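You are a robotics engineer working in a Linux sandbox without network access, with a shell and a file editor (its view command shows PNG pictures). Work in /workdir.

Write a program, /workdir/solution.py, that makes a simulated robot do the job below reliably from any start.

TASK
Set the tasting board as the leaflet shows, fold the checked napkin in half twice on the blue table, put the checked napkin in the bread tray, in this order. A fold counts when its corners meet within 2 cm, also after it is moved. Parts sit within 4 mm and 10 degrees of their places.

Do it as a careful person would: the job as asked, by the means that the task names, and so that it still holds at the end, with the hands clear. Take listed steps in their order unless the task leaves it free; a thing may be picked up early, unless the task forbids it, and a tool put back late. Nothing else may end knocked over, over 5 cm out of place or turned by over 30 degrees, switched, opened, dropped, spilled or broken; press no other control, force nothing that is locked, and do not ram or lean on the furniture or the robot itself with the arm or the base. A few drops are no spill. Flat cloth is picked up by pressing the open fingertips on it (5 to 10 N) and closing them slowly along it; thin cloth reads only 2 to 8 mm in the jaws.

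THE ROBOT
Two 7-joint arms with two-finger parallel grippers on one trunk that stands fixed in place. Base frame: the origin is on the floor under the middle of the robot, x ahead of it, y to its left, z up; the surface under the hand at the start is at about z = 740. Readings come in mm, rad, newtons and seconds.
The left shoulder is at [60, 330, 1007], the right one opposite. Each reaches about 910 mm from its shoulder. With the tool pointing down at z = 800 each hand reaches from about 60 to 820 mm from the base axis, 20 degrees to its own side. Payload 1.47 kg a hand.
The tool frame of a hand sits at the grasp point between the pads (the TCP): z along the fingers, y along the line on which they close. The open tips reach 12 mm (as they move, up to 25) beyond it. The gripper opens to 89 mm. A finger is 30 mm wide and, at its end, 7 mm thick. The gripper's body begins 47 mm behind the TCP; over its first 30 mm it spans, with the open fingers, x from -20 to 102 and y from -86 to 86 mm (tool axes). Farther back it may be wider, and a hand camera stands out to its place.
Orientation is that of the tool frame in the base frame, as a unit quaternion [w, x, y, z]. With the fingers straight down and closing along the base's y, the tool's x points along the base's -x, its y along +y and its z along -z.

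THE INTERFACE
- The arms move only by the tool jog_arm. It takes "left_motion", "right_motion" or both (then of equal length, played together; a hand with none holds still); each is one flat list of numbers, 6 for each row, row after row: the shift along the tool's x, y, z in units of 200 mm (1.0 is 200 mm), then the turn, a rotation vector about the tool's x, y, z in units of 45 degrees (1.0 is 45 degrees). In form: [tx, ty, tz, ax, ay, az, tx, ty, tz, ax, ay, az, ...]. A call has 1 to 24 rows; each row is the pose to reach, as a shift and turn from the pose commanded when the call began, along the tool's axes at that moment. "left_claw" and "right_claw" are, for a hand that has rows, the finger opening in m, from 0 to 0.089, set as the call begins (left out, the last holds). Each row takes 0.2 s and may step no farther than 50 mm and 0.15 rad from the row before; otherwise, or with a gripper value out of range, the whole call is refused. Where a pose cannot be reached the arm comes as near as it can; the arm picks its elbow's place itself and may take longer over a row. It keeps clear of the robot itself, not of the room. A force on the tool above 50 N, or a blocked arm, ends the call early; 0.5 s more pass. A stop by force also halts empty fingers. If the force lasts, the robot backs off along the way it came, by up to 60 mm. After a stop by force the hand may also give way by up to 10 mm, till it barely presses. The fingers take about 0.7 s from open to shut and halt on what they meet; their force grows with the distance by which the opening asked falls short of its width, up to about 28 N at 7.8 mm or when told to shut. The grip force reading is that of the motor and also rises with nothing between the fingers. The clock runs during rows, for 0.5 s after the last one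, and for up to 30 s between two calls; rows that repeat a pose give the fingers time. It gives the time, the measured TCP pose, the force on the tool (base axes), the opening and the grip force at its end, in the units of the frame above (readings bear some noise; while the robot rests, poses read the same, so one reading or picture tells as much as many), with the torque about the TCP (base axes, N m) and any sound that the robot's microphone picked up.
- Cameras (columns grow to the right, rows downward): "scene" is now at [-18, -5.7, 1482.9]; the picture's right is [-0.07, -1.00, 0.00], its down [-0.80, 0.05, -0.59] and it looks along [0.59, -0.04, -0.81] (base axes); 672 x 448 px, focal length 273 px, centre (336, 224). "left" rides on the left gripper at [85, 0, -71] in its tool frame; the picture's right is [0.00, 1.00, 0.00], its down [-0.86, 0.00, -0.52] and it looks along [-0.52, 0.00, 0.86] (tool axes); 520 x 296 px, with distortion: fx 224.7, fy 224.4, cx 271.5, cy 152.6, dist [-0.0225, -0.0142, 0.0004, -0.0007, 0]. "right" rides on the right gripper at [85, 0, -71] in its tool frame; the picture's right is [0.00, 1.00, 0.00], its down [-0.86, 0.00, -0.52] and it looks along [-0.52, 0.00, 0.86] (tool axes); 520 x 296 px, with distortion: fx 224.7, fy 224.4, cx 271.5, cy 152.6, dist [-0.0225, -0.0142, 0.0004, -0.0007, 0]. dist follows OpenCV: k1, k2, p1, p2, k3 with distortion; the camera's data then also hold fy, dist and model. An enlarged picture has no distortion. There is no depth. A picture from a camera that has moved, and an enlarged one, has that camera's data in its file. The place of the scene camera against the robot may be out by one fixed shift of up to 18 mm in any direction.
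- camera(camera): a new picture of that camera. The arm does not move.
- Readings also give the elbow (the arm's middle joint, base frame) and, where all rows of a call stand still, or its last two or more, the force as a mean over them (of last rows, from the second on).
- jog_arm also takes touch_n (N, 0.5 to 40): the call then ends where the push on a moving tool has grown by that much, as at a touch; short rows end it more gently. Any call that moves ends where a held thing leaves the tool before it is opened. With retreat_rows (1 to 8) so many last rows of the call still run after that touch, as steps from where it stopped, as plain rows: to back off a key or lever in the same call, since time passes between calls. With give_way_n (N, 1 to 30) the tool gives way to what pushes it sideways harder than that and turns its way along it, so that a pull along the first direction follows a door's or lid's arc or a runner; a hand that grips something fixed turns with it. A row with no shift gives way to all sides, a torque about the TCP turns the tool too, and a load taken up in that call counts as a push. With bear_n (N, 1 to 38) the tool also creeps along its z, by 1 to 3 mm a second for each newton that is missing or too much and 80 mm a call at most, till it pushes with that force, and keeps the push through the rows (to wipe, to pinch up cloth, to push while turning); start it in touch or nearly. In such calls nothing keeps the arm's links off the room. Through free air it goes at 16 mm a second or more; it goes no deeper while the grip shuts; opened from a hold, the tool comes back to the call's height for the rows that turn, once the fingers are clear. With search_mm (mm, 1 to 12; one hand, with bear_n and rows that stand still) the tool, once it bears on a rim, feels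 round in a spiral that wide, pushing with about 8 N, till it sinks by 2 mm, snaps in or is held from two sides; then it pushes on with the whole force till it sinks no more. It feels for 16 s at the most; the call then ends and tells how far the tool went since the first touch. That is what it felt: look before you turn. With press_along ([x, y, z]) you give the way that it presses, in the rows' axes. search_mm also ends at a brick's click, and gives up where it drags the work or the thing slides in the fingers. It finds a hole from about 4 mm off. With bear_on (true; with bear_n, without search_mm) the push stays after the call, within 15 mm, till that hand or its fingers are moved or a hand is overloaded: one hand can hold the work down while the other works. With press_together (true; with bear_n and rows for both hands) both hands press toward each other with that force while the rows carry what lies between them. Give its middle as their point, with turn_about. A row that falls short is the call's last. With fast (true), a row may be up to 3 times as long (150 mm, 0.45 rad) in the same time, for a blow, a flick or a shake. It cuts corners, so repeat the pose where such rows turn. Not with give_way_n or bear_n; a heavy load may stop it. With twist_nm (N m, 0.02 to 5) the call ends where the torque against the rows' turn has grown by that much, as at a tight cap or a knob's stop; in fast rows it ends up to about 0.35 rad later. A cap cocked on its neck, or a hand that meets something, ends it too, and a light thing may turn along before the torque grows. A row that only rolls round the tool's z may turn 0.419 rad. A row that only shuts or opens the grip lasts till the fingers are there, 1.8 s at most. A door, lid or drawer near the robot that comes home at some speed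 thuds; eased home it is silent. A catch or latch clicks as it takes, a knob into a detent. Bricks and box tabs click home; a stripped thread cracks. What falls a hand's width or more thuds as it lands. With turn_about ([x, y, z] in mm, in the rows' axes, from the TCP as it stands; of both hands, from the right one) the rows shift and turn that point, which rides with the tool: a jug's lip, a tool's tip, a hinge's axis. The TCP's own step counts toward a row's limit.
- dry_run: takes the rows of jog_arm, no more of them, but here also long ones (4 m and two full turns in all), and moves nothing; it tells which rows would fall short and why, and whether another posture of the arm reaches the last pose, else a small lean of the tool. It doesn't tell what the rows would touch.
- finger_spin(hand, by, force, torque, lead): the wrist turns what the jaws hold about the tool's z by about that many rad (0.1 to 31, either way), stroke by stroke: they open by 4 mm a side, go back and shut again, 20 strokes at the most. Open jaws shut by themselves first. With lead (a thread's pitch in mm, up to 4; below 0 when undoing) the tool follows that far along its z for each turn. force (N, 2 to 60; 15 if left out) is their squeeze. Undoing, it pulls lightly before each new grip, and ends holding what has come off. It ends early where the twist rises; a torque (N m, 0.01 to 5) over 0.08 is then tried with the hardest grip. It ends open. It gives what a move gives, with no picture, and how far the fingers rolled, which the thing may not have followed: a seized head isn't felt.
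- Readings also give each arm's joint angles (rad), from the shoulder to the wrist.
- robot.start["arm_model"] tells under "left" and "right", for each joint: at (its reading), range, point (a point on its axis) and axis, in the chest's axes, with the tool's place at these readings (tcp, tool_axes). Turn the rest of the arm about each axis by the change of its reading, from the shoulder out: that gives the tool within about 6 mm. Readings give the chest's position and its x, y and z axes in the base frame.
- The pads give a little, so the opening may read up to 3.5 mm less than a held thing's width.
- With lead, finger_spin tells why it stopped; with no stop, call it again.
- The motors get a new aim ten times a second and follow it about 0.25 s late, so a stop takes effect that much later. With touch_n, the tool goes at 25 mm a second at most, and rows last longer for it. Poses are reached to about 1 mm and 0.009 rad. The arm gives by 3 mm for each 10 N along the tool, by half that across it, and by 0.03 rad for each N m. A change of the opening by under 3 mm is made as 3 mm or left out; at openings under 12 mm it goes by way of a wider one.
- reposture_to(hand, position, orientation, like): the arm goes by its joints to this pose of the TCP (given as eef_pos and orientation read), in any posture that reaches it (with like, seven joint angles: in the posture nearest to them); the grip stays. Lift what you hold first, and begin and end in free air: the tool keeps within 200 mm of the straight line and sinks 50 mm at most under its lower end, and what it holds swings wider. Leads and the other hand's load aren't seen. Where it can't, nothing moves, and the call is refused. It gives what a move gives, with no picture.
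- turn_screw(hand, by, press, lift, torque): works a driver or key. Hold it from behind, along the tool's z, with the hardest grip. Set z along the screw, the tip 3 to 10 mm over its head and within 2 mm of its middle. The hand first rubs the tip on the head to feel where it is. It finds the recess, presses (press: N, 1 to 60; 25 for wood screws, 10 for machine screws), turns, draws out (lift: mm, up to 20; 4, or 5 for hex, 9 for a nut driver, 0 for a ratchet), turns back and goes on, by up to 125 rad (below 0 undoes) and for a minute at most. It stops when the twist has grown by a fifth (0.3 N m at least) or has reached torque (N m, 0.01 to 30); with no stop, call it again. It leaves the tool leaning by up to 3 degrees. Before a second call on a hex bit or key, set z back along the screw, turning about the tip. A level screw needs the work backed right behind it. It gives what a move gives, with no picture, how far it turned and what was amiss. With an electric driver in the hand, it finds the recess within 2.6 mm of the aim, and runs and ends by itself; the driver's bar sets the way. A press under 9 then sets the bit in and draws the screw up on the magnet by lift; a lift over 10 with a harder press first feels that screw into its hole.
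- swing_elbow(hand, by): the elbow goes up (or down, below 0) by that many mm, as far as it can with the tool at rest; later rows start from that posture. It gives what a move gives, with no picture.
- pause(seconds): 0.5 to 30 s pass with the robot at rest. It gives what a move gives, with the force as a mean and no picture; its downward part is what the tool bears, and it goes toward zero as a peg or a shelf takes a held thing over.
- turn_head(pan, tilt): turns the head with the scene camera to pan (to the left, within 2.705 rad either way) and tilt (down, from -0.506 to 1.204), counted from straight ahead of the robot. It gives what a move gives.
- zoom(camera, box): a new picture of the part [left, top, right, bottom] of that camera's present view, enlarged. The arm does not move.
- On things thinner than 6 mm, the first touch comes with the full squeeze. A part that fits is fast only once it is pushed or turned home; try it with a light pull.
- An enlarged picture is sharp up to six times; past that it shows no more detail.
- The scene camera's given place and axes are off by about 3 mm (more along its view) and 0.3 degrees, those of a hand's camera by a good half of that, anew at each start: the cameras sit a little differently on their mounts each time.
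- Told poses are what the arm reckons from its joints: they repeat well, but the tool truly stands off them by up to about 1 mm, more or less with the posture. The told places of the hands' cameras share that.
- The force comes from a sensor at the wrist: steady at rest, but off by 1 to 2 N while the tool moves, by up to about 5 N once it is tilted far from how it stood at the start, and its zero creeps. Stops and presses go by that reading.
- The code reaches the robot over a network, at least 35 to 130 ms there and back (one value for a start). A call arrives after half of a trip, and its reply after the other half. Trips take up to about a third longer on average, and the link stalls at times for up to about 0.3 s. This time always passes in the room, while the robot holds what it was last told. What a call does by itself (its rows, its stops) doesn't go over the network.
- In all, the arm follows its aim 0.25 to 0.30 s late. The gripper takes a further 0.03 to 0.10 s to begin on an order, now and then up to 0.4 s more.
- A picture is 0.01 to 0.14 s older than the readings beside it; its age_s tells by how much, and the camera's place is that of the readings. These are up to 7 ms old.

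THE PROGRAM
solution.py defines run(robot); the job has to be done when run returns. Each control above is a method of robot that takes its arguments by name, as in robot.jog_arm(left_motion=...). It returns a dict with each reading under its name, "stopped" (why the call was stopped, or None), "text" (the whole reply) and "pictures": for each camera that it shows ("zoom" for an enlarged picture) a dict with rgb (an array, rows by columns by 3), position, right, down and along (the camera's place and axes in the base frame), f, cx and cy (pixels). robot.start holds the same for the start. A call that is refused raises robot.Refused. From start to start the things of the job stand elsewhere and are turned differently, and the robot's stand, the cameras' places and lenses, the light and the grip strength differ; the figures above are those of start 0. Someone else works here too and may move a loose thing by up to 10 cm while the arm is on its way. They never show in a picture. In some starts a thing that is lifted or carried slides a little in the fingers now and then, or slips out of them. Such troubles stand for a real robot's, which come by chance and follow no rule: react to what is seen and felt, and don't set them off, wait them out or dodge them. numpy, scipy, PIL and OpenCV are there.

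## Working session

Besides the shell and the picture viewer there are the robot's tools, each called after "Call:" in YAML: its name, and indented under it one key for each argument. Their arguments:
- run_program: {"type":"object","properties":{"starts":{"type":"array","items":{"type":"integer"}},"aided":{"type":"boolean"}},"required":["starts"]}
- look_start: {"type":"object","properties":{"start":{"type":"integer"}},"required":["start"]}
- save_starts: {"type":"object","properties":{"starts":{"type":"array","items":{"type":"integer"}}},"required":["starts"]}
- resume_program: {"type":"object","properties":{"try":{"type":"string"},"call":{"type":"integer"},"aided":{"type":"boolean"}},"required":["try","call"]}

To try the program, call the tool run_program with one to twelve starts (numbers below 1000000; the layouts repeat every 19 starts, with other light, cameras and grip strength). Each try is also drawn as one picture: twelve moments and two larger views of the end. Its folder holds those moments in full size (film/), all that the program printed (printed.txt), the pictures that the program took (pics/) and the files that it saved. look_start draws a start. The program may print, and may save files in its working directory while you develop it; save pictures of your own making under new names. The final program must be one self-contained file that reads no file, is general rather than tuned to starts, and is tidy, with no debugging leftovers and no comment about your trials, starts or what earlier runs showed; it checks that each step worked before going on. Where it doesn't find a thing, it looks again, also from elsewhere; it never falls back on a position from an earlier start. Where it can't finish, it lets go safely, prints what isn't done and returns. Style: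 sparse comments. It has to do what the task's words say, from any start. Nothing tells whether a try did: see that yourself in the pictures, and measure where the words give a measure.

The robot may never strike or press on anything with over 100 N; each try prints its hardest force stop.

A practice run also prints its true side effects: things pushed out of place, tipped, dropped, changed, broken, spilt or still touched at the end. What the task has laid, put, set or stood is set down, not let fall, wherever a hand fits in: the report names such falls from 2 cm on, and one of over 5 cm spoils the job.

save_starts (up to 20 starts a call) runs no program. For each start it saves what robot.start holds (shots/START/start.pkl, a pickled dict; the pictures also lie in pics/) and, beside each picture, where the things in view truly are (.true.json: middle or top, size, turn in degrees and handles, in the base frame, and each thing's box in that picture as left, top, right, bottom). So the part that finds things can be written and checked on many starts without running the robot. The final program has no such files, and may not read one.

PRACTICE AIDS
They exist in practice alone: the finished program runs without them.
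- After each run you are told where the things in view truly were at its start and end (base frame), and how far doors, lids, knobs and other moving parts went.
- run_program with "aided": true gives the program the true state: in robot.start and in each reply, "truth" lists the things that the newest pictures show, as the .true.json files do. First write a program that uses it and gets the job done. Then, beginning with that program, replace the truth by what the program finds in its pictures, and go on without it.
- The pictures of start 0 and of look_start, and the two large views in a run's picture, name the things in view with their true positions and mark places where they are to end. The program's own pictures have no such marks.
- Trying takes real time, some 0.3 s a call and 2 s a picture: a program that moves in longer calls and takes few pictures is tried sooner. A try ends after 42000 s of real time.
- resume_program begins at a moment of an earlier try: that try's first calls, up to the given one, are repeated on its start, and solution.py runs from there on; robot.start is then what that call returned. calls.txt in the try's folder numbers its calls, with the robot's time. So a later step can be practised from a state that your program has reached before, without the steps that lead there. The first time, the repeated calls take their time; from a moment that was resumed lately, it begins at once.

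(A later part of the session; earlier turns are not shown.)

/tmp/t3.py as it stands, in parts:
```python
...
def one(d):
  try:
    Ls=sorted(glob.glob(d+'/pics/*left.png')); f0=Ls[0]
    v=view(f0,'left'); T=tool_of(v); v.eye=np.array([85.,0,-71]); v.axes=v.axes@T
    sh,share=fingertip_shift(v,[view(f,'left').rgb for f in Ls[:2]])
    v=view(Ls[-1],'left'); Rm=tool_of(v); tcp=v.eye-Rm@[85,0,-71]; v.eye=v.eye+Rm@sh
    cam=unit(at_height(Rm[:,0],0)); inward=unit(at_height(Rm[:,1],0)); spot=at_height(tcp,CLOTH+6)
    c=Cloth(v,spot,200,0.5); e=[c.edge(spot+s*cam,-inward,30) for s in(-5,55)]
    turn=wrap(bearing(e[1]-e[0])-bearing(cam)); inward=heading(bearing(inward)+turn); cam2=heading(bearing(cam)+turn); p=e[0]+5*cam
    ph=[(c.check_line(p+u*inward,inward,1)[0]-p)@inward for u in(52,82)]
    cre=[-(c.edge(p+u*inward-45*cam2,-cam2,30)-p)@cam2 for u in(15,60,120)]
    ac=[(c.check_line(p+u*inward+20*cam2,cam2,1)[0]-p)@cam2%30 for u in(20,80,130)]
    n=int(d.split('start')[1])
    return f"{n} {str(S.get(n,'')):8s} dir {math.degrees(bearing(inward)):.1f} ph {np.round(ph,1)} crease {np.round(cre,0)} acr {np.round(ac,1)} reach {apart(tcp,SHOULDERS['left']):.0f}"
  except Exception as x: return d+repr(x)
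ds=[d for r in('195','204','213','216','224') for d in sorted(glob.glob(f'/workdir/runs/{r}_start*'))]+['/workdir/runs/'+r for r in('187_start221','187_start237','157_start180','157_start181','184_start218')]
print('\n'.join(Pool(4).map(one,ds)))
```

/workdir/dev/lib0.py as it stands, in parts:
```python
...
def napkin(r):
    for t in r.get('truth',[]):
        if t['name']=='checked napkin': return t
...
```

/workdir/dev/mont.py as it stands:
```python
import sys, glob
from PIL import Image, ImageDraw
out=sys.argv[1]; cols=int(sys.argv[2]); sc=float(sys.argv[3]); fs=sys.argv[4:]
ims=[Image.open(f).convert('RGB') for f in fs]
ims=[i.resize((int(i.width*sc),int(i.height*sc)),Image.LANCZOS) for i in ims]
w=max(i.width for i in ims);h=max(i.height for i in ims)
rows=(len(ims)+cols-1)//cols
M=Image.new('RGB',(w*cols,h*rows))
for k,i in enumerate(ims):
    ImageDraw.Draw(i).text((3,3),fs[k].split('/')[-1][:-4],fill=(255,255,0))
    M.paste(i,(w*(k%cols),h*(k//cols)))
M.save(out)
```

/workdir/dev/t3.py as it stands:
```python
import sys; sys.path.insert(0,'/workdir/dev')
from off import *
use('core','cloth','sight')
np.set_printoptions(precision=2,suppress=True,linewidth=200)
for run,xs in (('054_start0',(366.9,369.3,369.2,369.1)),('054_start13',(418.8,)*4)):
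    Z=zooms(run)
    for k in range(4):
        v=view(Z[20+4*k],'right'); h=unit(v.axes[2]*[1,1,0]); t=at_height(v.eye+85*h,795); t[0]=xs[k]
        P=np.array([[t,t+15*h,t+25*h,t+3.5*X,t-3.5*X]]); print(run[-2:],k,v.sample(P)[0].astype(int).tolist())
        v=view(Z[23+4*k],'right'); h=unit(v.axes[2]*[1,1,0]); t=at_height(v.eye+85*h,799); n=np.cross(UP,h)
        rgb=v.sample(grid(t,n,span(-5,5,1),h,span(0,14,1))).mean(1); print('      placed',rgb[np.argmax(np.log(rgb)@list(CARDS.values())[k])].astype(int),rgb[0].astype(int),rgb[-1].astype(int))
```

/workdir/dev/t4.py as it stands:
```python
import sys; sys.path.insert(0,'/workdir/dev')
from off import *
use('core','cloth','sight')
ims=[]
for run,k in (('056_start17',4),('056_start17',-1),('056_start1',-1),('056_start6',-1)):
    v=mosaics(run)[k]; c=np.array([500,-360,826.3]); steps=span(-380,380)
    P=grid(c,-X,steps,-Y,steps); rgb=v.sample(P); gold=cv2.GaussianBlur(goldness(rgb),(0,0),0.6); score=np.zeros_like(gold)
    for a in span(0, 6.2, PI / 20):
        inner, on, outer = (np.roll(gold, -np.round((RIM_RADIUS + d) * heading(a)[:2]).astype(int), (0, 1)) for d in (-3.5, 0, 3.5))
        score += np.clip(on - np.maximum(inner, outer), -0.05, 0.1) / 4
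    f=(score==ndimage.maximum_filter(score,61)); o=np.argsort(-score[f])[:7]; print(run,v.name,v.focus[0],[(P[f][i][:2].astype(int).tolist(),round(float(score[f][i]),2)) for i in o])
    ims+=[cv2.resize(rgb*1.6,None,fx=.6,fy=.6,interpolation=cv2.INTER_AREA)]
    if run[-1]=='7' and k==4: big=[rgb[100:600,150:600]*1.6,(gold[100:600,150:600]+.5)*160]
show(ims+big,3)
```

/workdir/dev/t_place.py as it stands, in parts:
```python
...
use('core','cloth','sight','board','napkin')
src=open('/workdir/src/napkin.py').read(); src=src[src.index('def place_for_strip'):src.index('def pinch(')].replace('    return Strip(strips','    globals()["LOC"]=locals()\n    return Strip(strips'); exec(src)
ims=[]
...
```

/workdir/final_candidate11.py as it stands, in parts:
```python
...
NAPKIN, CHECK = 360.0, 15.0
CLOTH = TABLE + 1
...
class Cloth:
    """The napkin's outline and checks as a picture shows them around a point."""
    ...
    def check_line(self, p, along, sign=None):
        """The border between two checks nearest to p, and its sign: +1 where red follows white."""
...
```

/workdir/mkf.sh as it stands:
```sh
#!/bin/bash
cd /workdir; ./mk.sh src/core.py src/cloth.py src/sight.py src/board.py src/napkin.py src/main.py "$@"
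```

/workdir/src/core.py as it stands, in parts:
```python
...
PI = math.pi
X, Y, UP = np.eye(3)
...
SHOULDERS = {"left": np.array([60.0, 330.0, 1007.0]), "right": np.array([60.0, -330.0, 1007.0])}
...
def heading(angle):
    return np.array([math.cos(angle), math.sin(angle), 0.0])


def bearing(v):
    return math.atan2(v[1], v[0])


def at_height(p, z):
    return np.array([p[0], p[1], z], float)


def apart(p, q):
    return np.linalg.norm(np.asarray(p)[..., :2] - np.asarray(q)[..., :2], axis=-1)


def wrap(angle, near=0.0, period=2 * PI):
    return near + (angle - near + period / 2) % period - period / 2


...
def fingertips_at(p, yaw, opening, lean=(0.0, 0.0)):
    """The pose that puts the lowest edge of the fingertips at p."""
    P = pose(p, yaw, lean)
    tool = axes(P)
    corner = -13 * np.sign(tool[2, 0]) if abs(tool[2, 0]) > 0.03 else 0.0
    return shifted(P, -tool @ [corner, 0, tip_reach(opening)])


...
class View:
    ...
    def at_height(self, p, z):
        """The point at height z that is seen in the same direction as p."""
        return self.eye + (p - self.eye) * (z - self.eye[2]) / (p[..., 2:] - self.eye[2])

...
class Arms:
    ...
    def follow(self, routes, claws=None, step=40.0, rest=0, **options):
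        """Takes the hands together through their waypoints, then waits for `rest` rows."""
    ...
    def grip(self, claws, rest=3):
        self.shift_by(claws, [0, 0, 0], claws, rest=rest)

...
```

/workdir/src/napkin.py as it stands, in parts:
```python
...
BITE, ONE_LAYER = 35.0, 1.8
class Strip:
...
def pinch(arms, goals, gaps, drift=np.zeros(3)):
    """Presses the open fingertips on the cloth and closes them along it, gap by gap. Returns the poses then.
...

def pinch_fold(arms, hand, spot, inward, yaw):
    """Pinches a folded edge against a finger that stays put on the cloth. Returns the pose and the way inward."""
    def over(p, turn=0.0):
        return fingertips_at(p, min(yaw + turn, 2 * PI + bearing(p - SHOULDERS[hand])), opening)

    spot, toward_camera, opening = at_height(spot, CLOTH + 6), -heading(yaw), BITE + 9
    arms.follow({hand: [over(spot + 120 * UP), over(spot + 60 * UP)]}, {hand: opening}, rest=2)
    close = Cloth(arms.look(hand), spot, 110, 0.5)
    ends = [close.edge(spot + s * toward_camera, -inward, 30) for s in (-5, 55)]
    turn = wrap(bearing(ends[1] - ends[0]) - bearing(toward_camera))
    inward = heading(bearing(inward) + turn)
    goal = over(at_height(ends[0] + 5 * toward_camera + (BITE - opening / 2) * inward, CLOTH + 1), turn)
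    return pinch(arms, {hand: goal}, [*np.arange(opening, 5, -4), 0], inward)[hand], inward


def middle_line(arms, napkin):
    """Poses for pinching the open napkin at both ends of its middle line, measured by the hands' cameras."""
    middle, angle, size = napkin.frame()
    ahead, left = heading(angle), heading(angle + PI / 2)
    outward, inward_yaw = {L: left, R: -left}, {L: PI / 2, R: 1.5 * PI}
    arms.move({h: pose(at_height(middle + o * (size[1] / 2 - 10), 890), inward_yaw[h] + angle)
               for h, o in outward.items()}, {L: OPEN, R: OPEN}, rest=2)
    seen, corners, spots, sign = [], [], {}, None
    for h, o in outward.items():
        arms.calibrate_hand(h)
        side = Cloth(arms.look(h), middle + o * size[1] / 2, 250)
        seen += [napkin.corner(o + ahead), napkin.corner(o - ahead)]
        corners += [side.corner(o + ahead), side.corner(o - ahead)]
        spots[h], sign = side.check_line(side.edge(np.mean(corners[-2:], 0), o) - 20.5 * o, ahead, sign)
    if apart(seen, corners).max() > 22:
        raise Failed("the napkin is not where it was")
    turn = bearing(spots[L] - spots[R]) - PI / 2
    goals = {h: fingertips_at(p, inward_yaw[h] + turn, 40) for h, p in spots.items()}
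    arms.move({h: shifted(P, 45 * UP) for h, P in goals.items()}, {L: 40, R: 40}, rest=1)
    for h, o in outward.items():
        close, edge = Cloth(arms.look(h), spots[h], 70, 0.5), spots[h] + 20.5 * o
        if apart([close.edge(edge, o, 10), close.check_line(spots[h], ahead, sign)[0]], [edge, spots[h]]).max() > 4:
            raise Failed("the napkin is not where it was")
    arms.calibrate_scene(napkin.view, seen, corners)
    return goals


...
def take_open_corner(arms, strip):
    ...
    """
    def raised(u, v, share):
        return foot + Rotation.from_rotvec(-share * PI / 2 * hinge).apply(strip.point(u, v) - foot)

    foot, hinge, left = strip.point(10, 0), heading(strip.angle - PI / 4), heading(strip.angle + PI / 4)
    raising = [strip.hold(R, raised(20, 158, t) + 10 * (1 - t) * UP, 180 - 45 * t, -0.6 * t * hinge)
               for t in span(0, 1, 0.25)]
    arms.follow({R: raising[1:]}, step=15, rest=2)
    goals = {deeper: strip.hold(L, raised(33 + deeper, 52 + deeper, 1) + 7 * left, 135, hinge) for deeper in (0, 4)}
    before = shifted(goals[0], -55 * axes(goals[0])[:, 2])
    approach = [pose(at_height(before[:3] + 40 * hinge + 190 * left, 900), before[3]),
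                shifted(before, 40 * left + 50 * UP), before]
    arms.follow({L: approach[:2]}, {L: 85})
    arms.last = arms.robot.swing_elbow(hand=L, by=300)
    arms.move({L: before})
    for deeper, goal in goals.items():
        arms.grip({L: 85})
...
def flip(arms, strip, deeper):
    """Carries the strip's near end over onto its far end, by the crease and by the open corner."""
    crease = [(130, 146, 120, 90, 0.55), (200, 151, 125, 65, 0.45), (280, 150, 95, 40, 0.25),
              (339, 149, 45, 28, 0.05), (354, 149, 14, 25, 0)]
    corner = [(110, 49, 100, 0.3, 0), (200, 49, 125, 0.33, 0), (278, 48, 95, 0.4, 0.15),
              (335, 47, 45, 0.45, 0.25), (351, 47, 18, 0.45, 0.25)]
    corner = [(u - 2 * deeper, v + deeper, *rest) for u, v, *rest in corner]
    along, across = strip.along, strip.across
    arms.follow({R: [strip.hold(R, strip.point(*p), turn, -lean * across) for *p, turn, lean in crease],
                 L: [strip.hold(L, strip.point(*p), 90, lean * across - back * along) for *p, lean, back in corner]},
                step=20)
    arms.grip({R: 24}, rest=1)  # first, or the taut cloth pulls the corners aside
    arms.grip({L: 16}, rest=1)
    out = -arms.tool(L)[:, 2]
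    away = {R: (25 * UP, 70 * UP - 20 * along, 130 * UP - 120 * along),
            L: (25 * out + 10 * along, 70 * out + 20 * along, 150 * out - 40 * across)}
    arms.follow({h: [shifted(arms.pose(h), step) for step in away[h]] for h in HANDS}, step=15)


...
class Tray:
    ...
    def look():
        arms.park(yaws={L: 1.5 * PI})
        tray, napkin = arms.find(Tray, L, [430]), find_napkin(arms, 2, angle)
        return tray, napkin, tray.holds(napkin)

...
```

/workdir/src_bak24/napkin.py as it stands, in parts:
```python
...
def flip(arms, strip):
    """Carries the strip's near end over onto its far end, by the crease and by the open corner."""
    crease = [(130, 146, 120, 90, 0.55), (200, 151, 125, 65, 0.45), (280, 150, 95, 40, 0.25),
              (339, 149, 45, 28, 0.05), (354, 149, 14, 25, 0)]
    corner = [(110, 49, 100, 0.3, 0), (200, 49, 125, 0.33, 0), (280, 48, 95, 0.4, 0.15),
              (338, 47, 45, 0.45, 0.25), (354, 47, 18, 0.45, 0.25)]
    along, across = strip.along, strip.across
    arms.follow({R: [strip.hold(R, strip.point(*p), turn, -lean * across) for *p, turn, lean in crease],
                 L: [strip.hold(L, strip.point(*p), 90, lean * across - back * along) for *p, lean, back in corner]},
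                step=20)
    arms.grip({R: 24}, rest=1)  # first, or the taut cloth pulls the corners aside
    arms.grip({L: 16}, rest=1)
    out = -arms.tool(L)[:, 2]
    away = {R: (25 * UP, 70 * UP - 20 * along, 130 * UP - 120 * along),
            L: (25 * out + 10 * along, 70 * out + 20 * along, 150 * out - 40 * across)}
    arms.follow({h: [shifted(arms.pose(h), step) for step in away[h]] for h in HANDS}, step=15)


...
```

```bash
cd /workdir && python - <<'E'
p='src/napkin.py'; s=open(p).read()
old=s[s.index("def pinch_fold"):s.index("def middle_line")]
new='''def pinch_fold(arms, hand, spot, inward, yaw):
    """Pinches a folded edge against a finger that stays put on the cloth. Returns the pose and the way inward.

    The checks tell where that finger goes, since the fold's bulge takes up more or less of the cloth.
    """
    def over(p, turn=0.0, opening=BITE + 9):
        return fingertips_at(p, min(yaw + turn, 2 * PI + bearing(p - SHOULDERS[hand])), opening)

    spot, toward_camera = at_height(spot, CLOTH + 6), -heading(yaw)
    arms.follow({hand: [over(spot + 120 * UP), over(spot + 60 * UP)]}, {hand: BITE + 4}, rest=2)
    close = Cloth(arms.look(hand), spot, 110, 0.5)
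    ends = [close.edge(spot + s * toward_camera, -inward, 30) for s in (-5, 55)]
    turn = wrap(bearing(ends[1] - ends[0]) - bearing(toward_camera))
    edge, inward = ends[0] + 5 * toward_camera, heading(bearing(inward) + turn)
    line = close.check_line(edge + (BITE + 2 * CHECK) * inward, inward)[0]
    bite = np.clip((line - edge) @ inward - 1.9 * CHECK, BITE - 1, BITE + 4)
    opening = bite + 9
    goal = over(at_height(edge + (bite - opening / 2) * inward, CLOTH + 1), turn, opening)
    arms.grip({hand: opening}, rest=0)
    return pinch(arms, {hand: goal}, [*np.arange(opening, 5, -4), 0], inward)[hand], inward


'''
s=s.replace(old,new)
s=s.replace("raised(33 + deeper","raised(32 + deeper").replace("(278, 48, 95","(280, 48, 95").replace("(335, 47, 45","(338, 47, 45").replace("(351, 47, 18","(354, 47, 18")
open(p,'w').write(s)
t=open('/tmp/t3.py').read()
t=t.replace("    n=int(d","    b=(c.check_line(p+65*inward,inward)[0]-p)@inward-28.5\n    n=int(d").replace('crease {np.round(cre,0)} acr {np.round(ac,1)} reach {apart(tcp,SHOULDERS[\'left\']):.0f}','bite {b:.1f}').replace("('195','204','213','216','224')","('204','213','216','224')")
open('/tmp/t4.py','w').write(t)
E
PYTHONPATH=dev:$PYTHONPATH python /tmp/t4.py | grep -v Failed | paste - - ; sed -n '/    def play/,/    def grip/p' src/core.py; python dev/mont.py /tmp/m.png 2 1.2 $(ls runs/224_start314/pics/*left.png | tail -1) $(ls runs/224_start311/pics/*left.png | tail -1)
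```

```text
274          dir 52.6 ph [63.1 89.6] bite 33.1	275          dir 52.9 ph [64.6 92.5] bite 34.7
277          dir 51.4 ph [64.  89.8] bite 33.5	278          dir 47.5 ph [66.3 94. ] bite 36.7
279          dir 51.2 ph [37.4 95.4] bite 37.9	280          dir 53.1 ph [64.5 92.4] bite 34.8
281          dir 53.2 ph [66.1 93.4] bite 36.2	282          dir 52.8 ph [64.5 91.8] bite 34.9
283          dir 54.7 ph [66.2 96.2] bite 37.9	284          dir 47.8 ph [64.8 93.5] bite 35.7
285          dir 48.7 ph [64.7 92. ] bite 35.0	288 18       dir 47.4 ph [37.5 96.3] bite 38.4
289 13       dir 50.5 ph [65.6 94.3] bite 36.0	291 10       dir 49.7 ph [65.3 92.3] bite 35.3
292 12       dir 53.7 ph [62.9 90. ] bite 32.9	293 14       dir 51.8 ph [66.8 95.6] bite 37.3
294 14       dir 49.8 ph [66.3 95.1] bite 36.8	295 14       dir 50.5 ph [62.3 90.6] bite 32.7
296 18.5     dir 48.1 ph [66.8 95.2] bite 37.4	297 13       dir 53.0 ph [62.4 89. ] bite 32.3
298 12       dir 48.6 ph [66.4 95.2] bite 37.0	299 15       dir 52.8 ph [65.  92.2] bite 35.1
300 11       dir 48.8 ph [65.4 94. ] bite 35.8	301 13       dir 50.6 ph [38.4 67.5] bite 39.2
302 27       dir 52.1 ph [65.4 92. ] bite 35.4	303 10       dir 49.0 ph [66.3 94.6] bite 36.9
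304 22       dir 50.3 ph [63.8 92. ] bite 34.4	305 15       dir 48.7 ph [66.9 67.5] bite 38.3
306 20       dir 49.9 ph [67. 95.] bite 37.4	307 12       dir 52.4 ph [63.5 92.6] bite 34.2
308 14       dir 50.0 ph [63.8 91.6] bite 34.2	309 12       dir 47.6 ph [66.9 95.5] bite 37.7
310 17       dir 48.8 ph [38.2 96.6] bite 38.8	311 14r      dir 53.5 ph [62.3 89.1] bite 32.3
312 14.5     dir 51.1 ph [64.8 92.7] bite 35.4	313 13       dir 48.8 ph [37.4 95.5] bite 37.7
314 20r      dir 48.4 ph [66.5 94.5] bite 37.0	315 17r      dir 49.7 ph [38.5 67.4] bite 39.0
316 14       dir 54.9 ph [63.3 91.1] bite 33.1	317 13r      dir 50.4 ph [66.2 93.5] bite 36.5
318 11       dir 48.8 ph [38.1 67.9] bite 39.1	319 13       dir 50.0 ph [64.6 92.1] bite 34.8
320 13       dir 52.6 ph [66.5 94.1] bite 36.8	321 16r      dir 48.9 ph [38.4 96. ] bite 38.5
322 10       dir 53.5 ph [65.7 92.8] bite 35.7	221 w10      dir 51.3 ph [38.7 95.8] bite 38.8
237 w10      dir 51.8 ph [39.4 96.5] bite 39.6	180 w10 18.5 dir 51.7 ph [66.4 94.8] bite 36.4
181 w10      dir 49.0 ph [66.6 94.1] bite 36.8	218 19.9     dir 50.3 ph [37.5 95.4] bite 37.6
    def play(self, paths, claws=None, retries=2, **options):
        """Runs equally long paths, a pose for each row. Returns why they were stopped, or None."""
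        call = dict(options)
        for h, path in paths.items():
            call[h + "_motion"] = self.rows(h, path[:24])
            if claws and h in claws:
                call[h + "_claw"], self.asked[h] = claws[h] / 1000, claws[h]
        self.last = self.robot.jog_arm(**call)
        off = np.array([[(np.linalg.norm(self.tcp(h) - P[:3]), 50 * np.linalg.norm(self.tool(h) - axes(P)))
                         for P in path[:24]] for h, path in paths.items()]).max(0)
        reached = off[-1].max() < 12
        done = len(off) if reached else np.argmin(off.sum(1))
        for h, path in paths.items():
            self.yaw[h] = path[min(done, len(off) - 1)][3]
        if self.last["stopped"]:
            if not options:
                raise Failed(f"an arm was stopped: {self.last['stopped']}")
            return self.last["stopped"]
        if not (reached or options or retries):
            raise Failed("an arm does not reach its goal")
        rest = {h: path[24 if options else done:] for h, path in paths.items()}
        return self.play(rest, claws, retries - (not reached), **options) if all(rest.values()) else None

    def follow(self, routes, claws=None, step=40.0, rest=0, **options):
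        """Takes the hands together through their waypoints, then waits for `rest` rows."""
        now = {h: self.pose(h) for h in routes}
        paths = {h: [] for h in routes}
        for goals in zip(*routes.values()):
            change = {h: g - now[h] for h, g in zip(routes, goals)}
            count = max(math.ceil(max(np.linalg.norm(c[:3]) / step, (abs(c[3]) + np.linalg.norm(c[4:])) / 0.13, 1))
                        for c in change.values())
            for h, c in change.items():
                paths[h] += [now[h] + c * i / count for i in range(1, count + 1)]
                now[h] = now[h] + c
        return self.play({h: p + p[-1:] * rest for h, p in paths.items()}, claws, **options)

    def move(self, goals, claws=None, **options):
        return self.follow({h: [g] for h, g in goals.items()}, claws, **options)

    def shift_by(self, hands, offset, claws=None, **options):
        return self.move({h: shifted(self.pose(h), offset) for h in hands}, claws, **options)

    def grip(self, claws, rest=3):
```

View /tmp/m.png

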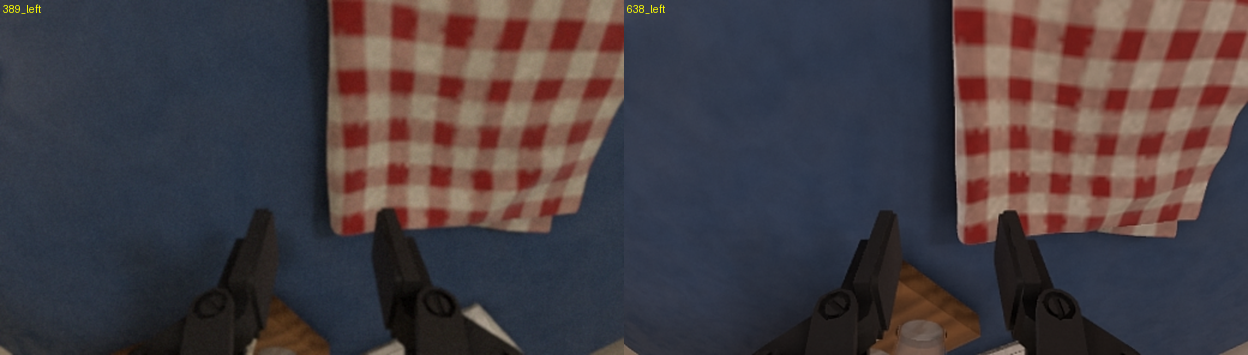

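```bash
cd /workdir && ./mkf.sh && cp solution.py final_candidate12.py && rm -rf src_bak28 && cp -r src src_bak28 && awk 'length>120' solution.py | head; python -c "import ast;ast.parse(open('solution.py').read())"; diff final_candidate11.py solution.py | grep -c '^>'
```

```text
16
```

Call:
run_program:
  starts: [323,324,325,326,327,328,329,330,331,332,333,334]

```text
start 323: the program ran to its end; ended at 551 s after 390 calls; force stops 0; side effects: none; picture: runs/227_start323/film.png
truly, at the start (base frame, mm): beer tasting board middle [652.0, -415.0, 751.0], turned -76.0 degrees; tasting glass middle [509.0, -237.0, 784.0], turned 14.0 degrees; wheat beer card middle [370.0, -408.0, 770.0], turned -90.0 degrees; tasting glass middle [485.0, -345.0, 784.0], turned -122.0 degrees; pale beer card middle [370.0, -276.0, 770.0], turned -90.0 degrees; tasting glass middle [328.0, -417.0, 784.0], turned -3.0 degrees; amber beer card middle [370.0, -474.0, 770.0], turned -90.0 degrees; tasting glass middle [508.0, -478.0, 784.0], turned 24.0 degrees; hoppy beer card middle [370.0, -342.0, 770.0], turned -90.0 degrees; checked napkin middle [516.0, 5.0, 740.0], its own corners [[325.0, 186.0, 741.0], [338.0, -176.0, 741.0], [698.0, -171.0, 741.0], [685.0, 193.0, 741.0]], 100% lying open; blue table top [645.0, -30.0, 740.0], turned -90.0 degrees; bread tray top [602.0, 366.0, 745.0], turned -98.0 degrees; bread tray middle [602.0, 366.0, 755.0], turned -98.0 degrees
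truly, at the end (base frame, mm): beer tasting board middle [652.0, -415.0, 751.0], turned -76.0 degrees; tasting glass middle [642.0, -305.0, 793.0], turned 14.0 degrees; wheat beer card middle [586.0, -320.0, 774.0], turned -76.0 degrees; tasting glass middle [659.0, -376.0, 793.0], turned -121.0 degrees; pale beer card middle [603.0, -390.0, 774.0], turned -76.0 degrees; tasting glass middle [693.0, -516.0, 793.0], turned 98.0 degrees; amber beer card middle [620.0, -460.0, 774.0], turned -76.0 degrees; tasting glass middle [676.0, -445.0, 793.0], turned 24.0 degrees; hoppy beer card middle [636.0, -529.0, 774.0], turned -76.0 degrees; checked napkin middle [605.0, 370.0, 748.0], its own corners [[644.0, 248.0, 747.0], [637.0, 253.0, 749.0], [645.0, 259.0, 755.0], [647.0, 257.0, 746.0]], 27% lying open; blue table top [645.0, -30.0, 740.0], turned -90.0 degrees; bread tray top [602.0, 366.0, 745.0], turned -98.0 degrees; domed lid middle [530.0, 835.0, 748.0], turned -90.0 degrees

start 324: the program ran to its end; ended at 526 s after 392 calls; force stops 0; side effects: none; picture: runs/227_start324/film.png
truly, at the start (base frame, mm): beer tasting board middle [581.0, -243.0, 751.0], turned -89.0 degrees; tasting glass middle [434.0, -136.0, 784.0], turned -58.0 degrees; wheat beer card middle [270.0, -308.0, 770.0], turned -90.0 degrees; tasting glass middle [343.0, -161.0, 784.0], turned 49.0 degrees; pale beer card middle [270.0, -176.0, 770.0], turned -90.0 degrees; tasting glass middle [436.0, -263.0, 784.0], turned 97.0 degrees; amber beer card middle [270.0, -374.0, 770.0], turned -90.0 degrees; tasting glass middle [471.0, -399.0, 784.0], turned -46.0 degrees; hoppy beer card middle [270.0, -242.0, 770.0], turned -90.0 degrees; checked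 napkin middle [396.0, 107.0, 740.0], its own corners [[216.0, 299.0, 741.0], [207.0, -63.0, 741.0], [567.0, -79.0, 741.0], [576.0, 284.0, 741.0]], 100% lying open; blue table top [545.0, 70.0, 740.0], turned -90.0 degrees; bread tray top [434.0, 472.0, 745.0], turned -92.0 degrees
truly, at the end (base frame, mm): beer tasting board middle [581.0, -243.0, 751.0], turned -89.0 degrees; tasting glass middle [597.0, -206.0, 793.0], turned -60.0 degrees; wheat beer card middle [537.0, -136.0, 774.0], turned -89.0 degrees; tasting glass middle [594.0, -133.0, 793.0], turned 37.0 degrees; pale beer card middle [538.0, -207.0, 774.0], turned -89.0 degrees; tasting glass middle [598.0, -277.0, 793.0], turned 97.0 degrees; amber beer card middle [540.0, -280.0, 774.0], turned -89.0 degrees; tasting glass middle [601.0, -351.0, 793.0], turned -46.0 degrees; hoppy beer card middle [542.0, -351.0, 774.0], turned -89.0 degrees; checked napkin middle [432.0, 478.0, 748.0], its own corners [[490.0, 364.0, 747.0], [482.0, 367.0, 748.0], [486.0, 374.0, 752.0], [492.0, 373.0, 746.0]], 27% lying open; blue table top [545.0, 70.0, 740.0], turned -90.0 degrees; bread tray top [434.0, 472.0, 745.0], turned -92.0 degrees; bread tray middle [434.0, 472.0, 755.0], turned -92.0 degrees
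the glass is not where it was; trying again

start 325: the program ran to its end; ended at 576 s after 412 calls; force stops 0; side effects: none; picture: runs/227_start325/film.png
truly, at the start (base frame, mm): beer tasting board middle [658.0, -468.0, 751.0], turned -83.0 degrees; tasting glass middle [503.0, -350.0, 784.0], turned -160.0 degrees; wheat beer card middle [370.0, -458.0, 770.0], turned -90.0 degrees; tasting glass middle [437.0, -478.0, 784.0], turned 7.0 degrees; pale beer card middle [370.0, -326.0, 770.0], turned -90.0 degrees; tasting glass middle [297.0, -544.0, 784.0], turned 68.0 degrees; amber beer card middle [370.0, -524.0, 770.0], turned -90.0 degrees; tasting glass middle [490.0, -584.0, 784.0], turned -143.0 degrees; hoppy beer card middle [370.0, -392.0, 770.0], turned -90.0 degrees; checked napkin middle [557.0, -44.0, 740.0], its own corners [[376.0, 147.0, 741.0], [369.0, -215.0, 741.0], [729.0, -229.0, 741.0], [735.0, 134.0, 742.0]], 100% lying open; blue table top [645.0, -80.0, 740.0], turned -90.0 degrees; bread tray top [636.0, 301.0, 745.0], turned -116.0 degrees
truly, at the end (base frame, mm): beer tasting board middle [658.0, -468.0, 751.0], turned -83.0 degrees; tasting glass middle [661.0, -358.0, 793.0], turned -160.0 degrees; wheat beer card middle [603.0, -365.0, 774.0], turned -83.0 degrees; tasting glass middle [669.0, -431.0, 793.0], turned 7.0 degrees; pale beer card middle [612.0, -436.0, 774.0], turned -83.0 degrees; tasting glass middle [678.0, -502.0, 793.0], turned 68.0 degrees; amber beer card middle [620.0, -509.0, 774.0], turned -83.0 degrees; tasting glass middle [686.0, -573.0, 793.0], turned -143.0 degrees; hoppy beer card middle [629.0, -580.0, 774.0], turned -83.0 degrees; checked napkin middle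 [641.0, 313.0, 749.0], its own corners [[652.0, 188.0, 747.0], [648.0, 194.0, 748.0], [650.0, 194.0, 757.0], [652.0, 193.0, 746.0]], 26% lying open; blue table top [645.0, -80.0, 740.0], turned -90.0 degrees; bread tray top [636.0, 301.0, 745.0], turned -116.0 degrees; domed lid middle [530.0, 785.0, 748.0], turned -90.0 degrees; strawberry tiramisu cup middle [530.0, 875.0, 770.0], turned -50.0 degrees
an arm was stopped: stopped in row 1 (right hand): the held thing left the tool; the commanded pose is now the measured one; trying again

start 326: the program ran to its end; ended at 476 s after 377 calls; force stops 0; side effects: none; picture: runs/227_start326/film.png
truly, at the start (base frame, mm): beer tasting board middle [560.0, -363.0, 751.0], turned 84.0 degrees; tasting glass middle [421.0, -232.0, 784.0], turned -118.0 degrees; wheat beer card middle [320.0, -408.0, 770.0], turned -90.0 degrees; tasting glass middle [411.0, -433.0, 784.0], turned 49.0 degrees; pale beer card middle [320.0, -276.0, 770.0], turned -90.0 degrees; tasting glass middle [495.0, -581.0, 784.0], turned -149.0 degrees; amber beer card middle [320.0, -474.0, 770.0], turned -90.0 degrees; tasting glass middle [243.0, -188.0, 784.0], turned 128.0 degrees; hoppy beer card middle [320.0, -342.0, 770.0], turned -90.0 degrees; checked napkin middle [515.0, -3.0, 740.0], its own corners [[330.0, 184.0, 741.0], [331.0, -179.0, 741.0], [691.0, -184.0, 741.0], [690.0, 179.0, 741.0]], 100% lying open; blue table top [595.0, -30.0, 740.0], turned -90.0 degrees; bread tray top [434.0, 385.0, 745.0], turned -77.0 degrees
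truly, at the end (base frame, mm): beer tasting board middle [560.0, -363.0, 751.0], turned 84.0 degrees; tasting glass middle [555.0, -253.0, 793.0], turned -117.0 degrees; wheat beer card middle [591.0, -474.0, 774.0], turned 84.0 degrees; tasting glass middle [541.0, -396.0, 793.0], turned 53.0 degrees; pale beer card middle [598.0, -402.0, 774.0], turned 84.0 degrees; tasting glass middle [532.0, -468.0, 793.0], turned -148.0 degrees; amber beer card middle [320.0, -474.0, 770.0], turned -90.0 degrees; tasting glass middle [547.0, -325.0, 793.0], turned 128.0 degrees; hoppy beer card middle [320.0, -342.0, 770.0], turned -90.0 degrees; checked napkin middle [515.0, -3.0, 740.0], its own corners [[330.0, 184.0, 741.0], [331.0, -179.0, 741.0], [691.0, -184.0, 741.0], [690.0, 179.0, 741.0]], 100% lying open; blue table top [595.0, -30.0, 740.0], turned -90.0 degrees; bread tray top [434.0, 385.0, 745.0], turned -77.0 degrees; bread tray middle [434.0, 385.0, 755.0], turned -77.0 degrees; domed lid middle [480.0, 835.0, 748.0], turned -90.0 degrees; domed lid middle [570.0, 835.0, 748.0], turned -90.0 degrees
the glass is not where it was; trying again
the yellow card does not stand in its slot; trying again
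the fallen card is out of reach; trying again
the fallen card is out of reach; trying again
the fallen card is out of reach; trying again
Stopped: the fallen card is out of reach. Not done: set the tasting board, fold the napkin, put the napkin in the tray.

start 327: the program ran to its end; ended at 544 s after 393 calls; force stops 0; side effects: none; picture: runs/227_start327/film.png
truly, at the start (base frame, mm): beer tasting board middle [598.0, -326.0, 751.0], turned -107.0 degrees; tasting glass middle [364.0, -201.0, 784.0], turned -99.0 degrees; wheat beer card middle [320.0, -358.0, 770.0], turned -90.0 degrees; tasting glass middle [454.0, -188.0, 784.0], turned -111.0 degrees; pale beer card middle [320.0, -226.0, 770.0], turned -90.0 degrees; tasting glass middle [405.0, -361.0, 784.0], turned 149.0 degrees; amber beer card middle [320.0, -424.0, 770.0], turned -90.0 degrees; tasting glass middle [523.0, -531.0, 784.0], turned 93.0 degrees; hoppy beer card middle [320.0, -292.0, 770.0], turned -90.0 degrees; checked napkin middle [475.0, 45.0, 740.0], its own corners [[291.0, 234.0, 741.0], [289.0, -129.0, 741.0], [650.0, -138.0, 741.0], [651.0, 226.0, 741.0]], 100% lying open; blue table top [595.0, 20.0, 740.0], turned -90.0 degrees; bread tray top [501.0, 437.0, 745.0], turned -75.0 degrees; bread tray middle [501.0, 437.0, 755.0], turned -75.0 degrees
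truly, at the end (base frame, mm): beer tasting board middle [598.0, -326.0, 751.0], turned -107.0 degrees; tasting glass middle [625.0, -295.0, 793.0], turned -69.0 degrees; wheat beer card middle [590.0, -210.0, 774.0], turned -107.0 degrees; tasting glass middle [646.0, -226.0, 793.0], turned -111.0 degrees; pale beer card middle [569.0, -278.0, 774.0], turned -107.0 degrees; tasting glass middle [604.0, -366.0, 793.0], turned 148.0 degrees; amber beer card middle [548.0, -347.0, 774.0], turned -107.0 degrees; tasting glass middle [584.0, -432.0, 793.0], turned 92.0 degrees; hoppy beer card middle [527.0, -417.0, 774.0], turned -107.0 degrees; checked napkin middle [491.0, 444.0, 749.0], its own corners [[571.0, 346.0, 747.0], [568.0, 351.0, 750.0], [574.0, 357.0, 756.0], [573.0, 357.0, 746.0]], 26% lying open; blue table top [595.0, 20.0, 740.0], turned -90.0 degrees; bread tray top [501.0, 437.0, 745.0], turned -75.0 degrees; bread tray middle [501.0, 437.0, 755.0], turned -75.0 degrees; domed lid middle [480.0, 885.0, 748.0], turned -90.0 degrees

start 328: the program ran to its end; ended at 548 s after 393 calls; force stops 0; side effects: none; picture: runs/227_start328/film.png
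truly, at the start (base frame, mm): beer tasting board middle [687.0, -381.0, 751.0], turned -92.0 degrees; tasting glass middle [538.0, -322.0, 784.0], turned -2.0 degrees; wheat beer card middle [370.0, -408.0, 770.0], turned -90.0 degrees; tasting glass middle [393.0, -593.0, 784.0], turned -136.0 degrees; pale beer card middle [370.0, -275.0, 770.0], turned -90.0 degrees; tasting glass middle [430.0, -224.0, 784.0], turned 31.0 degrees; amber beer card middle [370.0, -474.0, 770.0], turned -90.0 degrees; tasting glass middle [450.0, -400.0, 784.0], turned -139.0 degrees; hoppy beer card middle [370.0, -342.0, 770.0], turned -90.0 degrees; checked napkin middle [525.0, -5.0, 740.0], its own corners [[341.0, 184.0, 741.0], [340.0, -179.0, 741.0], [700.0, -188.0, 741.0], [701.0, 176.0, 741.0]], 100% lying open; blue table top [645.0, -30.0, 740.0], turned -90.0 degrees; bread tray top [602.0, 342.0, 745.0], turned -102.0 degrees; bread tray middle [602.0, 342.0, 755.0], turned -102.0 degrees; leaflet middle [864.0, -330.0, 873.0], turned -90.0 degrees
truly, at the end (base frame, mm): beer tasting board middle [687.0, -381.0, 751.0], turned -92.0 degrees; tasting glass middle [705.0, -346.0, 793.0], turned -2.0 degrees; wheat beer card middle [648.0, -272.0, 774.0], turned -92.0 degrees; tasting glass middle [700.0, -488.0, 793.0], turned -137.0 degrees; pale beer card middle [646.0, -343.0, 774.0], turned -92.0 degrees; tasting glass middle [707.0, -273.0, 793.0], turned 31.0 degrees; amber beer card middle [644.0, -416.0, 774.0], turned -92.0 degrees; tasting glass middle [703.0, -417.0, 793.0], turned -139.0 degrees; hoppy beer card middle [642.0, -488.0, 774.0], turned -92.0 degrees; checked napkin middle [598.0, 348.0, 748.0], its own corners [[633.0, 226.0, 747.0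], [624.0, 228.0, 748.0], [634.0, 237.0, 755.0], [636.0, 234.0, 746.0]], 27% lying open; blue table top [645.0, -30.0, 740.0], turned -90.0 degrees; bread tray top [602.0, 342.0, 745.0], turned -102.0 degrees; domed lid middle [530.0, 835.0, 748.0], turned -90.0 degrees

start 329: the program ran to its end; ended at 597 s after 415 calls; force stops 0; side effects: none; picture: runs/227_start329/film.png
truly, at the start (base frame, mm): beer tasting board middle [534.0, -565.0, 751.0], turned -7.0 degrees; tasting glass middle [562.0, -429.0, 784.0], turned 4.0 degrees; wheat beer card middle [320.0, -458.0, 770.0], turned -90.0 degrees; tasting glass middle [243.0, -266.0, 784.0], turned -96.0 degrees; pale beer card middle [320.0, -326.0, 770.0], turned -90.0 degrees; tasting glass middle [271.0, -534.0, 784.0], turned 89.0 degrees; amber beer card middle [320.0, -524.0, 770.0], turned -90.0 degrees; tasting glass middle [387.0, -284.0, 784.0], turned -137.0 degrees; hoppy beer card middle [320.0, -392.0, 770.0], turned -90.0 degrees; checked napkin middle [438.0, -51.0, 740.0], its own corners [[256.0, 139.0, 741.0], [251.0, -224.0, 741.0], [611.0, -235.0, 741.0], [616.0, 128.0, 741.0]], 100% lying open; blue table top [595.0, -80.0, 740.0], turned -90.0 degrees; bread tray top [493.0, 343.0, 745.0], turned -83.0 degrees
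truly, at the end (base frame, mm): beer tasting board middle [534.0, -565.0, 751.0], turned -7.0 degrees; tasting glass middle [572.0, -553.0, 793.0], turned 5.0 degrees; wheat beer card middle [422.0, -593.0, 774.0], turned -7.0 degrees; tasting glass middle [644.0, -564.0, 793.0], turned -95.0 degrees; pale beer card middle [494.0, -602.0, 774.0], turned -7.0 degrees; tasting glass middle [430.0, -534.0, 793.0], turned 88.0 degrees; amber beer card middle [566.0, -609.0, 774.0], turned -7.0 degrees; tasting glass middle [502.0, -543.0, 793.0], turned -138.0 degrees; hoppy beer card middle [637.0, -620.0, 774.0], turned -7.0 degrees; checked napkin middle [496.0, 358.0, 749.0], its own corners [[566.0, 255.0, 748.0], [567.0, 258.0, 748.0], [570.0, 261.0, 751.0], [568.0, 268.0, 746.0]], 26% lying open; blue table top [595.0, -80.0, 740.0], turned -90.0 degrees; bread tray top [493.0, 343.0, 745.0], turned -83.0 degrees; domed lid middle [480.0, 785.0, 748.0], turned -90.0 degrees; bread tray middle [493.0, 343.0, 755.0], turned -83.0 degrees; domed lid middle [570.0, 785.0, 748.0], turned -90.0 degrees

start 330: the program ran to its end; ended at 520 s after 377 calls; force stops 0; side effects: none; picture: runs/227_start330/film.png
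truly, at the start (base frame, mm): beer tasting board middle [686.0, -250.0, 751.0], turned -87.0 degrees; tasting glass middle [541.0, -137.0, 784.0], turned 119.0 degrees; wheat beer card middle [370.0, -308.0, 770.0], turned -90.0 degrees; tasting glass middle [467.0, -220.0, 784.0], turned 8.0 degrees; pale beer card middle [370.0, -175.0, 770.0], turned -90.0 degrees; tasting glass middle [556.0, -398.0, 784.0], turned 128.0 degrees; amber beer card middle [370.0, -374.0, 770.0], turned -90.0 degrees; tasting glass middle [412.0, -475.0, 784.0], turned 50.0 degrees; hoppy beer card middle [370.0, -242.0, 770.0], turned -90.0 degrees; checked napkin middle [555.0, 101.0, 740.0], its own corners [[361.0, 279.0, 741.0], [380.0, -83.0, 741.0], [740.0, -71.0, 741.0], [720.0, 292.0, 741.0]], 100% lying open; blue table top [645.0, 70.0, 740.0], turned -90.0 degrees; bread tray top [496.0, 450.0, 745.0], turned -105.0 degrees; bread tray middle [496.0, 450.0, 755.0], turned -105.0 degrees
truly, at the end (base frame, mm): beer tasting board middle [686.0, -249.0, 751.0], turned -87.0 degrees; tasting glass middle [696.0, -140.0, 793.0], turned 117.0 degrees; wheat beer card middle [638.0, -143.0, 774.0], turned -87.0 degrees; tasting glass middle [700.0, -211.0, 793.0], turned 7.0 degrees; pale beer card middle [642.0, -215.0, 774.0], turned -87.0 degrees; tasting glass middle [708.0, -356.0, 793.0], turned 127.0 degrees; amber beer card middle [646.0, -287.0, 774.0], turned -87.0 degrees; tasting glass middle [705.0, -284.0, 793.0], turned 49.0 degrees; hoppy beer card middle [650.0, -359.0, 774.0], turned -87.0 degrees; checked napkin middle [489.0, 457.0, 748.0], its own corners [[517.0, 333.0, 747.0], [516.0, 338.0, 748.0], [522.0, 344.0, 754.0], [520.0, 341.0, 746.0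]], 27% lying open; blue table top [645.0, 70.0, 740.0], turned -90.0 degrees; bread tray top [496.0, 450.0, 745.0], turned -105.0 degrees; bread tray middle [496.0, 450.0, 755.0], turned -105.0 degrees

start 331: the program ran to its end; ended at 496 s after 370 calls; force stops 0; side effects: none; picture: runs/227_start331/film.png
truly, at the start (base frame, mm): beer tasting board middle [628.0, -309.0, 751.0], turned -86.0 degrees; tasting glass middle [380.0, -339.0, 784.0], turned -169.0 degrees; wheat beer card middle [320.0, -358.0, 770.0], turned -90.0 degrees; tasting glass middle [457.0, -457.0, 784.0], turned -77.0 degrees; pale beer card middle [320.0, -226.0, 770.0], turned -90.0 degrees; tasting glass middle [507.0, -342.0, 784.0], turned -175.0 degrees; amber beer card middle [320.0, -424.0, 770.0], turned -90.0 degrees; tasting glass middle [262.0, -256.0, 784.0], turned 85.0 degrees; hoppy beer card middle [320.0, -292.0, 770.0], turned -90.0 degrees; checked napkin middle [497.0, 40.0, 740.0], its own corners [[319.0, 234.0, 741.0], [306.0, -128.0, 741.0], [666.0, -148.0, 741.0], [679.0, 215.0, 741.0]], 100% lying open; blue table top [595.0, 20.0, 740.0], turned -90.0 degrees; bread tray top [574.0, 402.0, 745.0], turned -87.0 degrees; leaflet middle [809.0, -275.0, 873.0], turned -91.0 degrees
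truly, at the end (base frame, mm): beer tasting board middle [628.0, -309.0, 751.0], turned -86.0 degrees; tasting glass middle [642.0, -271.0, 793.0], turned -169.0 degrees; wheat beer card middle [578.0, -204.0, 774.0], turned -86.0 degrees; tasting glass middle [653.0, -414.0, 793.0], turned -77.0 degrees; pale beer card middle [584.0, -276.0, 774.0], turned -86.0 degrees; tasting glass middle [647.0, -342.0, 793.0], turned -175.0 degrees; amber beer card middle [589.0, -348.0, 774.0], turned -86.0 degrees; tasting glass middle [637.0, -198.0, 793.0], turned 35.0 degrees; hoppy beer card middle [595.0, -419.0, 774.0], turned -86.0 degrees; checked napkin middle [572.0, 406.0, 748.0], its own corners [[625.0, 291.0, 747.0], [628.0, 297.0, 748.0], [630.0, 304.0, 754.0], [629.0, 301.0, 746.0]], 27% lying open; blue table top [595.0, 20.0, 740.0], turned -90.0 degrees; bread tray top [574.0, 402.0, 745.0], turned -87.0 degrees; domed lid middle [480.0, 885.0, 748.0], turned -90.0 degrees; bread tray middle [574.0, 402.0, 755.0], turned -87.0 degrees

start 332: the program ran to its end; ended at 597 s after 402 calls; force stops 0; side effects: none; picture: runs/227_start332/film.png
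truly, at the start (base frame, mm): beer tasting board middle [585.0, -340.0, 751.0], turned 85.0 degrees; tasting glass middle [462.0, -175.0, 784.0], turned 168.0 degrees; wheat beer card middle [270.0, -308.0, 770.0], turned -90.0 degrees; tasting glass middle [337.0, -490.0, 784.0], turned -4.0 degrees; pale beer card middle [270.0, -176.0, 770.0], turned -90.0 degrees; tasting glass middle [335.0, -360.0, 784.0], turned 42.0 degrees; amber beer card middle [270.0, -374.0, 770.0], turned -90.0 degrees; tasting glass middle [440.0, -444.0, 784.0], turned 89.0 degrees; hoppy beer card middle [270.0, -242.0, 770.0], turned -90.0 degrees; checked napkin middle [441.0, 81.0, 740.0], its own corners [[286.0, 294.0, 741.0], [233.0, -65.0, 741.0], [588.0, -124.0, 741.0], [641.0, 235.0, 741.0]], 100% lying open; blue table top [545.0, 70.0, 740.0], turned -90.0 degrees; bread tray top [476.0, 452.0, 745.0], turned -82.0 degrees; leaflet middle [770.0, -222.0, 873.0], turned -89.0 degrees
truly, at the end (base frame, mm): beer tasting board middle [586.0, -340.0, 751.0], turned 85.0 degrees; tasting glass middle [580.0, -231.0, 793.0], turned 169.0 degrees; wheat beer card middle [618.0, -450.0, 774.0], turned 85.0 degrees; tasting glass middle [572.0, -304.0, 793.0], turned 2.0 degrees; pale beer card middle [624.0, -380.0, 774.0], turned 85.0 degrees; tasting glass middle [566.0, -374.0, 793.0], turned 42.0 degrees; amber beer card middle [630.0, -307.0, 774.0], turned 85.0 degrees; tasting glass middle [560.0, -445.0, 793.0], turned 89.0 degrees; hoppy beer card middle [637.0, -236.0, 774.0], turned 85.0 degrees; checked napkin middle [467.0, 453.0, 749.0], its own corners [[535.0, 345.0, 747.0], [528.0, 348.0, 748.0], [534.0, 354.0, 755.0], [535.0, 356.0, 746.0]], 26%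 lying open; blue table top [545.0, 70.0, 740.0], turned -90.0 degrees; bread tray top [476.0, 452.0, 745.0], turned -82.0 degrees; bread tray middle [476.0, 452.0, 755.0], turned -82.0 degrees

start 333: the program ran to its end; ended at 604 s after 439 calls; force stops 0; side effects: none; picture: runs/227_start333/film.png
truly, at the start (base frame, mm): beer tasting board middle [666.0, -297.0, 751.0], turned -101.0 degrees; tasting glass middle [515.0, -176.0, 784.0], turned 23.0 degrees; wheat beer card middle [370.0, -308.0, 770.0], turned -90.0 degrees; tasting glass middle [321.0, -152.0, 784.0], turned -11.0 degrees; pale beer card middle [370.0, -175.0, 770.0], turned -90.0 degrees; tasting glass middle [496.0, -290.0, 784.0], turned -99.0 degrees; amber beer card middle [370.0, -374.0, 770.0], turned -90.0 degrees; tasting glass middle [429.0, -403.0, 784.0], turned 141.0 degrees; hoppy beer card middle [370.0, -242.0, 770.0], turned -90.0 degrees; checked napkin middle [547.0, 102.0, 740.0], its own corners [[366.0, 293.0, 741.0], [360.0, -70.0, 741.0], [719.0, -83.0, 741.0], [725.0, 281.0, 741.0]], 100% lying open; blue table top [645.0, 70.0, 740.0], turned -90.0 degrees; bread tray top [477.0, 481.0, 745.0], turned -110.0 degrees; bread tray middle [477.0, 481.0, 755.0], turned -110.0 degrees
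truly, at the end (base frame, mm): beer tasting board middle [665.0, -297.0, 751.0], turned -101.0 degrees; tasting glass middle [701.0, -193.0, 793.0], turned 24.0 degrees; wheat beer card middle [644.0, -183.0, 774.0], turned -101.0 degrees; tasting glass middle [674.0, -335.0, 793.0], turned -52.0 degrees; pale beer card middle [630.0, -253.0, 774.0], turned -101.0 degrees; tasting glass middle [688.0, -265.0, 793.0], turned -100.0 degrees; amber beer card middle [617.0, -324.0, 774.0], turned -101.0 degrees; tasting glass middle [660.0, -407.0, 793.0], turned 144.0 degrees; hoppy beer card middle [603.0, -395.0, 774.0], turned -101.0 degrees; checked napkin middle [475.0, 497.0, 748.0], its own corners [[490.0, 371.0, 747.0], [484.0, 377.0, 748.0], [491.0, 379.0, 749.0], [492.0, 378.0, 746.0]], 26% lying open; blue table top [645.0, 70.0, 740.0], turned -90.0 degrees; bread tray top [477.0, 481.0, 745.0], turned -110.0 degrees; bread tray middle [477.0, 481.0, 755.0], turned -110.0 degrees
an arm was stopped: stopped in row 5 (right hand): the held thing left the tool; the commanded pose is now the measured one; trying again

start 334: the program ran to its end; ended at 684 s after 489 calls; force stops 0; side effects: none; picture: runs/227_start334/film.png
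truly, at the start (base frame, mm): beer tasting board middle [638.0, -420.0, 751.0], turned -88.0 degrees; tasting glass middle [423.0, -342.0, 784.0], turned 39.0 degrees; wheat beer card middle [320.0, -458.0, 770.0], turned -90.0 degrees; tasting glass middle [270.0, -293.0, 784.0], turned 65.0 degrees; pale beer card middle [320.0, -326.0, 770.0], turned -90.0 degrees; tasting glass middle [250.0, -419.0, 784.0], turned -108.0 degrees; amber beer card middle [320.0, -524.0, 770.0], turned -90.0 degrees; tasting glass middle [407.0, -505.0, 784.0], turned 98.0 degrees; hoppy beer card middle [320.0, -392.0, 770.0], turned -90.0 degrees; checked napkin middle [496.0, -57.0, 740.0], its own corners [[314.0, 133.0, 741.0], [309.0, -230.0, 741.0], [669.0, -241.0, 741.0], [673.0, 122.0, 741.0]], 100% lying open; blue table top [595.0, -80.0, 740.0], turned -90.0 degrees; bread tray top [525.0, 330.0, 745.0], turned -78.0 degrees
truly, at the end (base frame, mm): beer tasting board middle [639.0, -420.0, 751.0], turned -88.0 degrees; tasting glass middle [651.0, -310.0, 793.0], turned 40.0 degrees; wheat beer card middle [593.0, -314.0, 774.0], turned -88.0 degrees; tasting glass middle [653.0, -383.0, 793.0], turned 24.0 degrees; pale beer card middle [595.0, -385.0, 774.0], turned -88.0 degrees; tasting glass middle [657.0, -455.0, 793.0], turned -43.0 degrees; amber beer card middle [598.0, -458.0, 774.0], turned -88.0 degrees; tasting glass middle [659.0, -526.0, 793.0], turned 97.0 degrees; hoppy beer card middle [601.0, -528.0, 774.0], turned -88.0 degrees; checked napkin middle [521.0, 332.0, 748.0], its own corners [[594.0, 229.0, 747.0], [583.0, 230.0, 748.0], [590.0, 237.0, 755.0], [606.0, 242.0, 746.0]], 27% lying open; blue table top [595.0, -80.0, 740.0],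 turned -90.0 degrees; bread tray top [525.0, 330.0, 745.0], turned -78.0 degrees; domed lid middle [480.0, 785.0, 748.0], turned -90.0 degrees; domed lid middle [570.0, 785.0, 748.0], turned -90.0 degrees; bread tray middle [525.0, 330.0, 755.0], turned -78.0 degrees
an arm was stopped: stopped in row 13 (right hand): the held thing left the tool; the commanded pose is now the measured one; trying again
an arm was stopped: stopped in row 5 (right hand): the held thing left the tool; the commanded pose is now the measured one; trying again
an arm was stopped: stopped in row 3 (right hand): the held thing left the tool; the commanded pose is now the measured one; trying again
```

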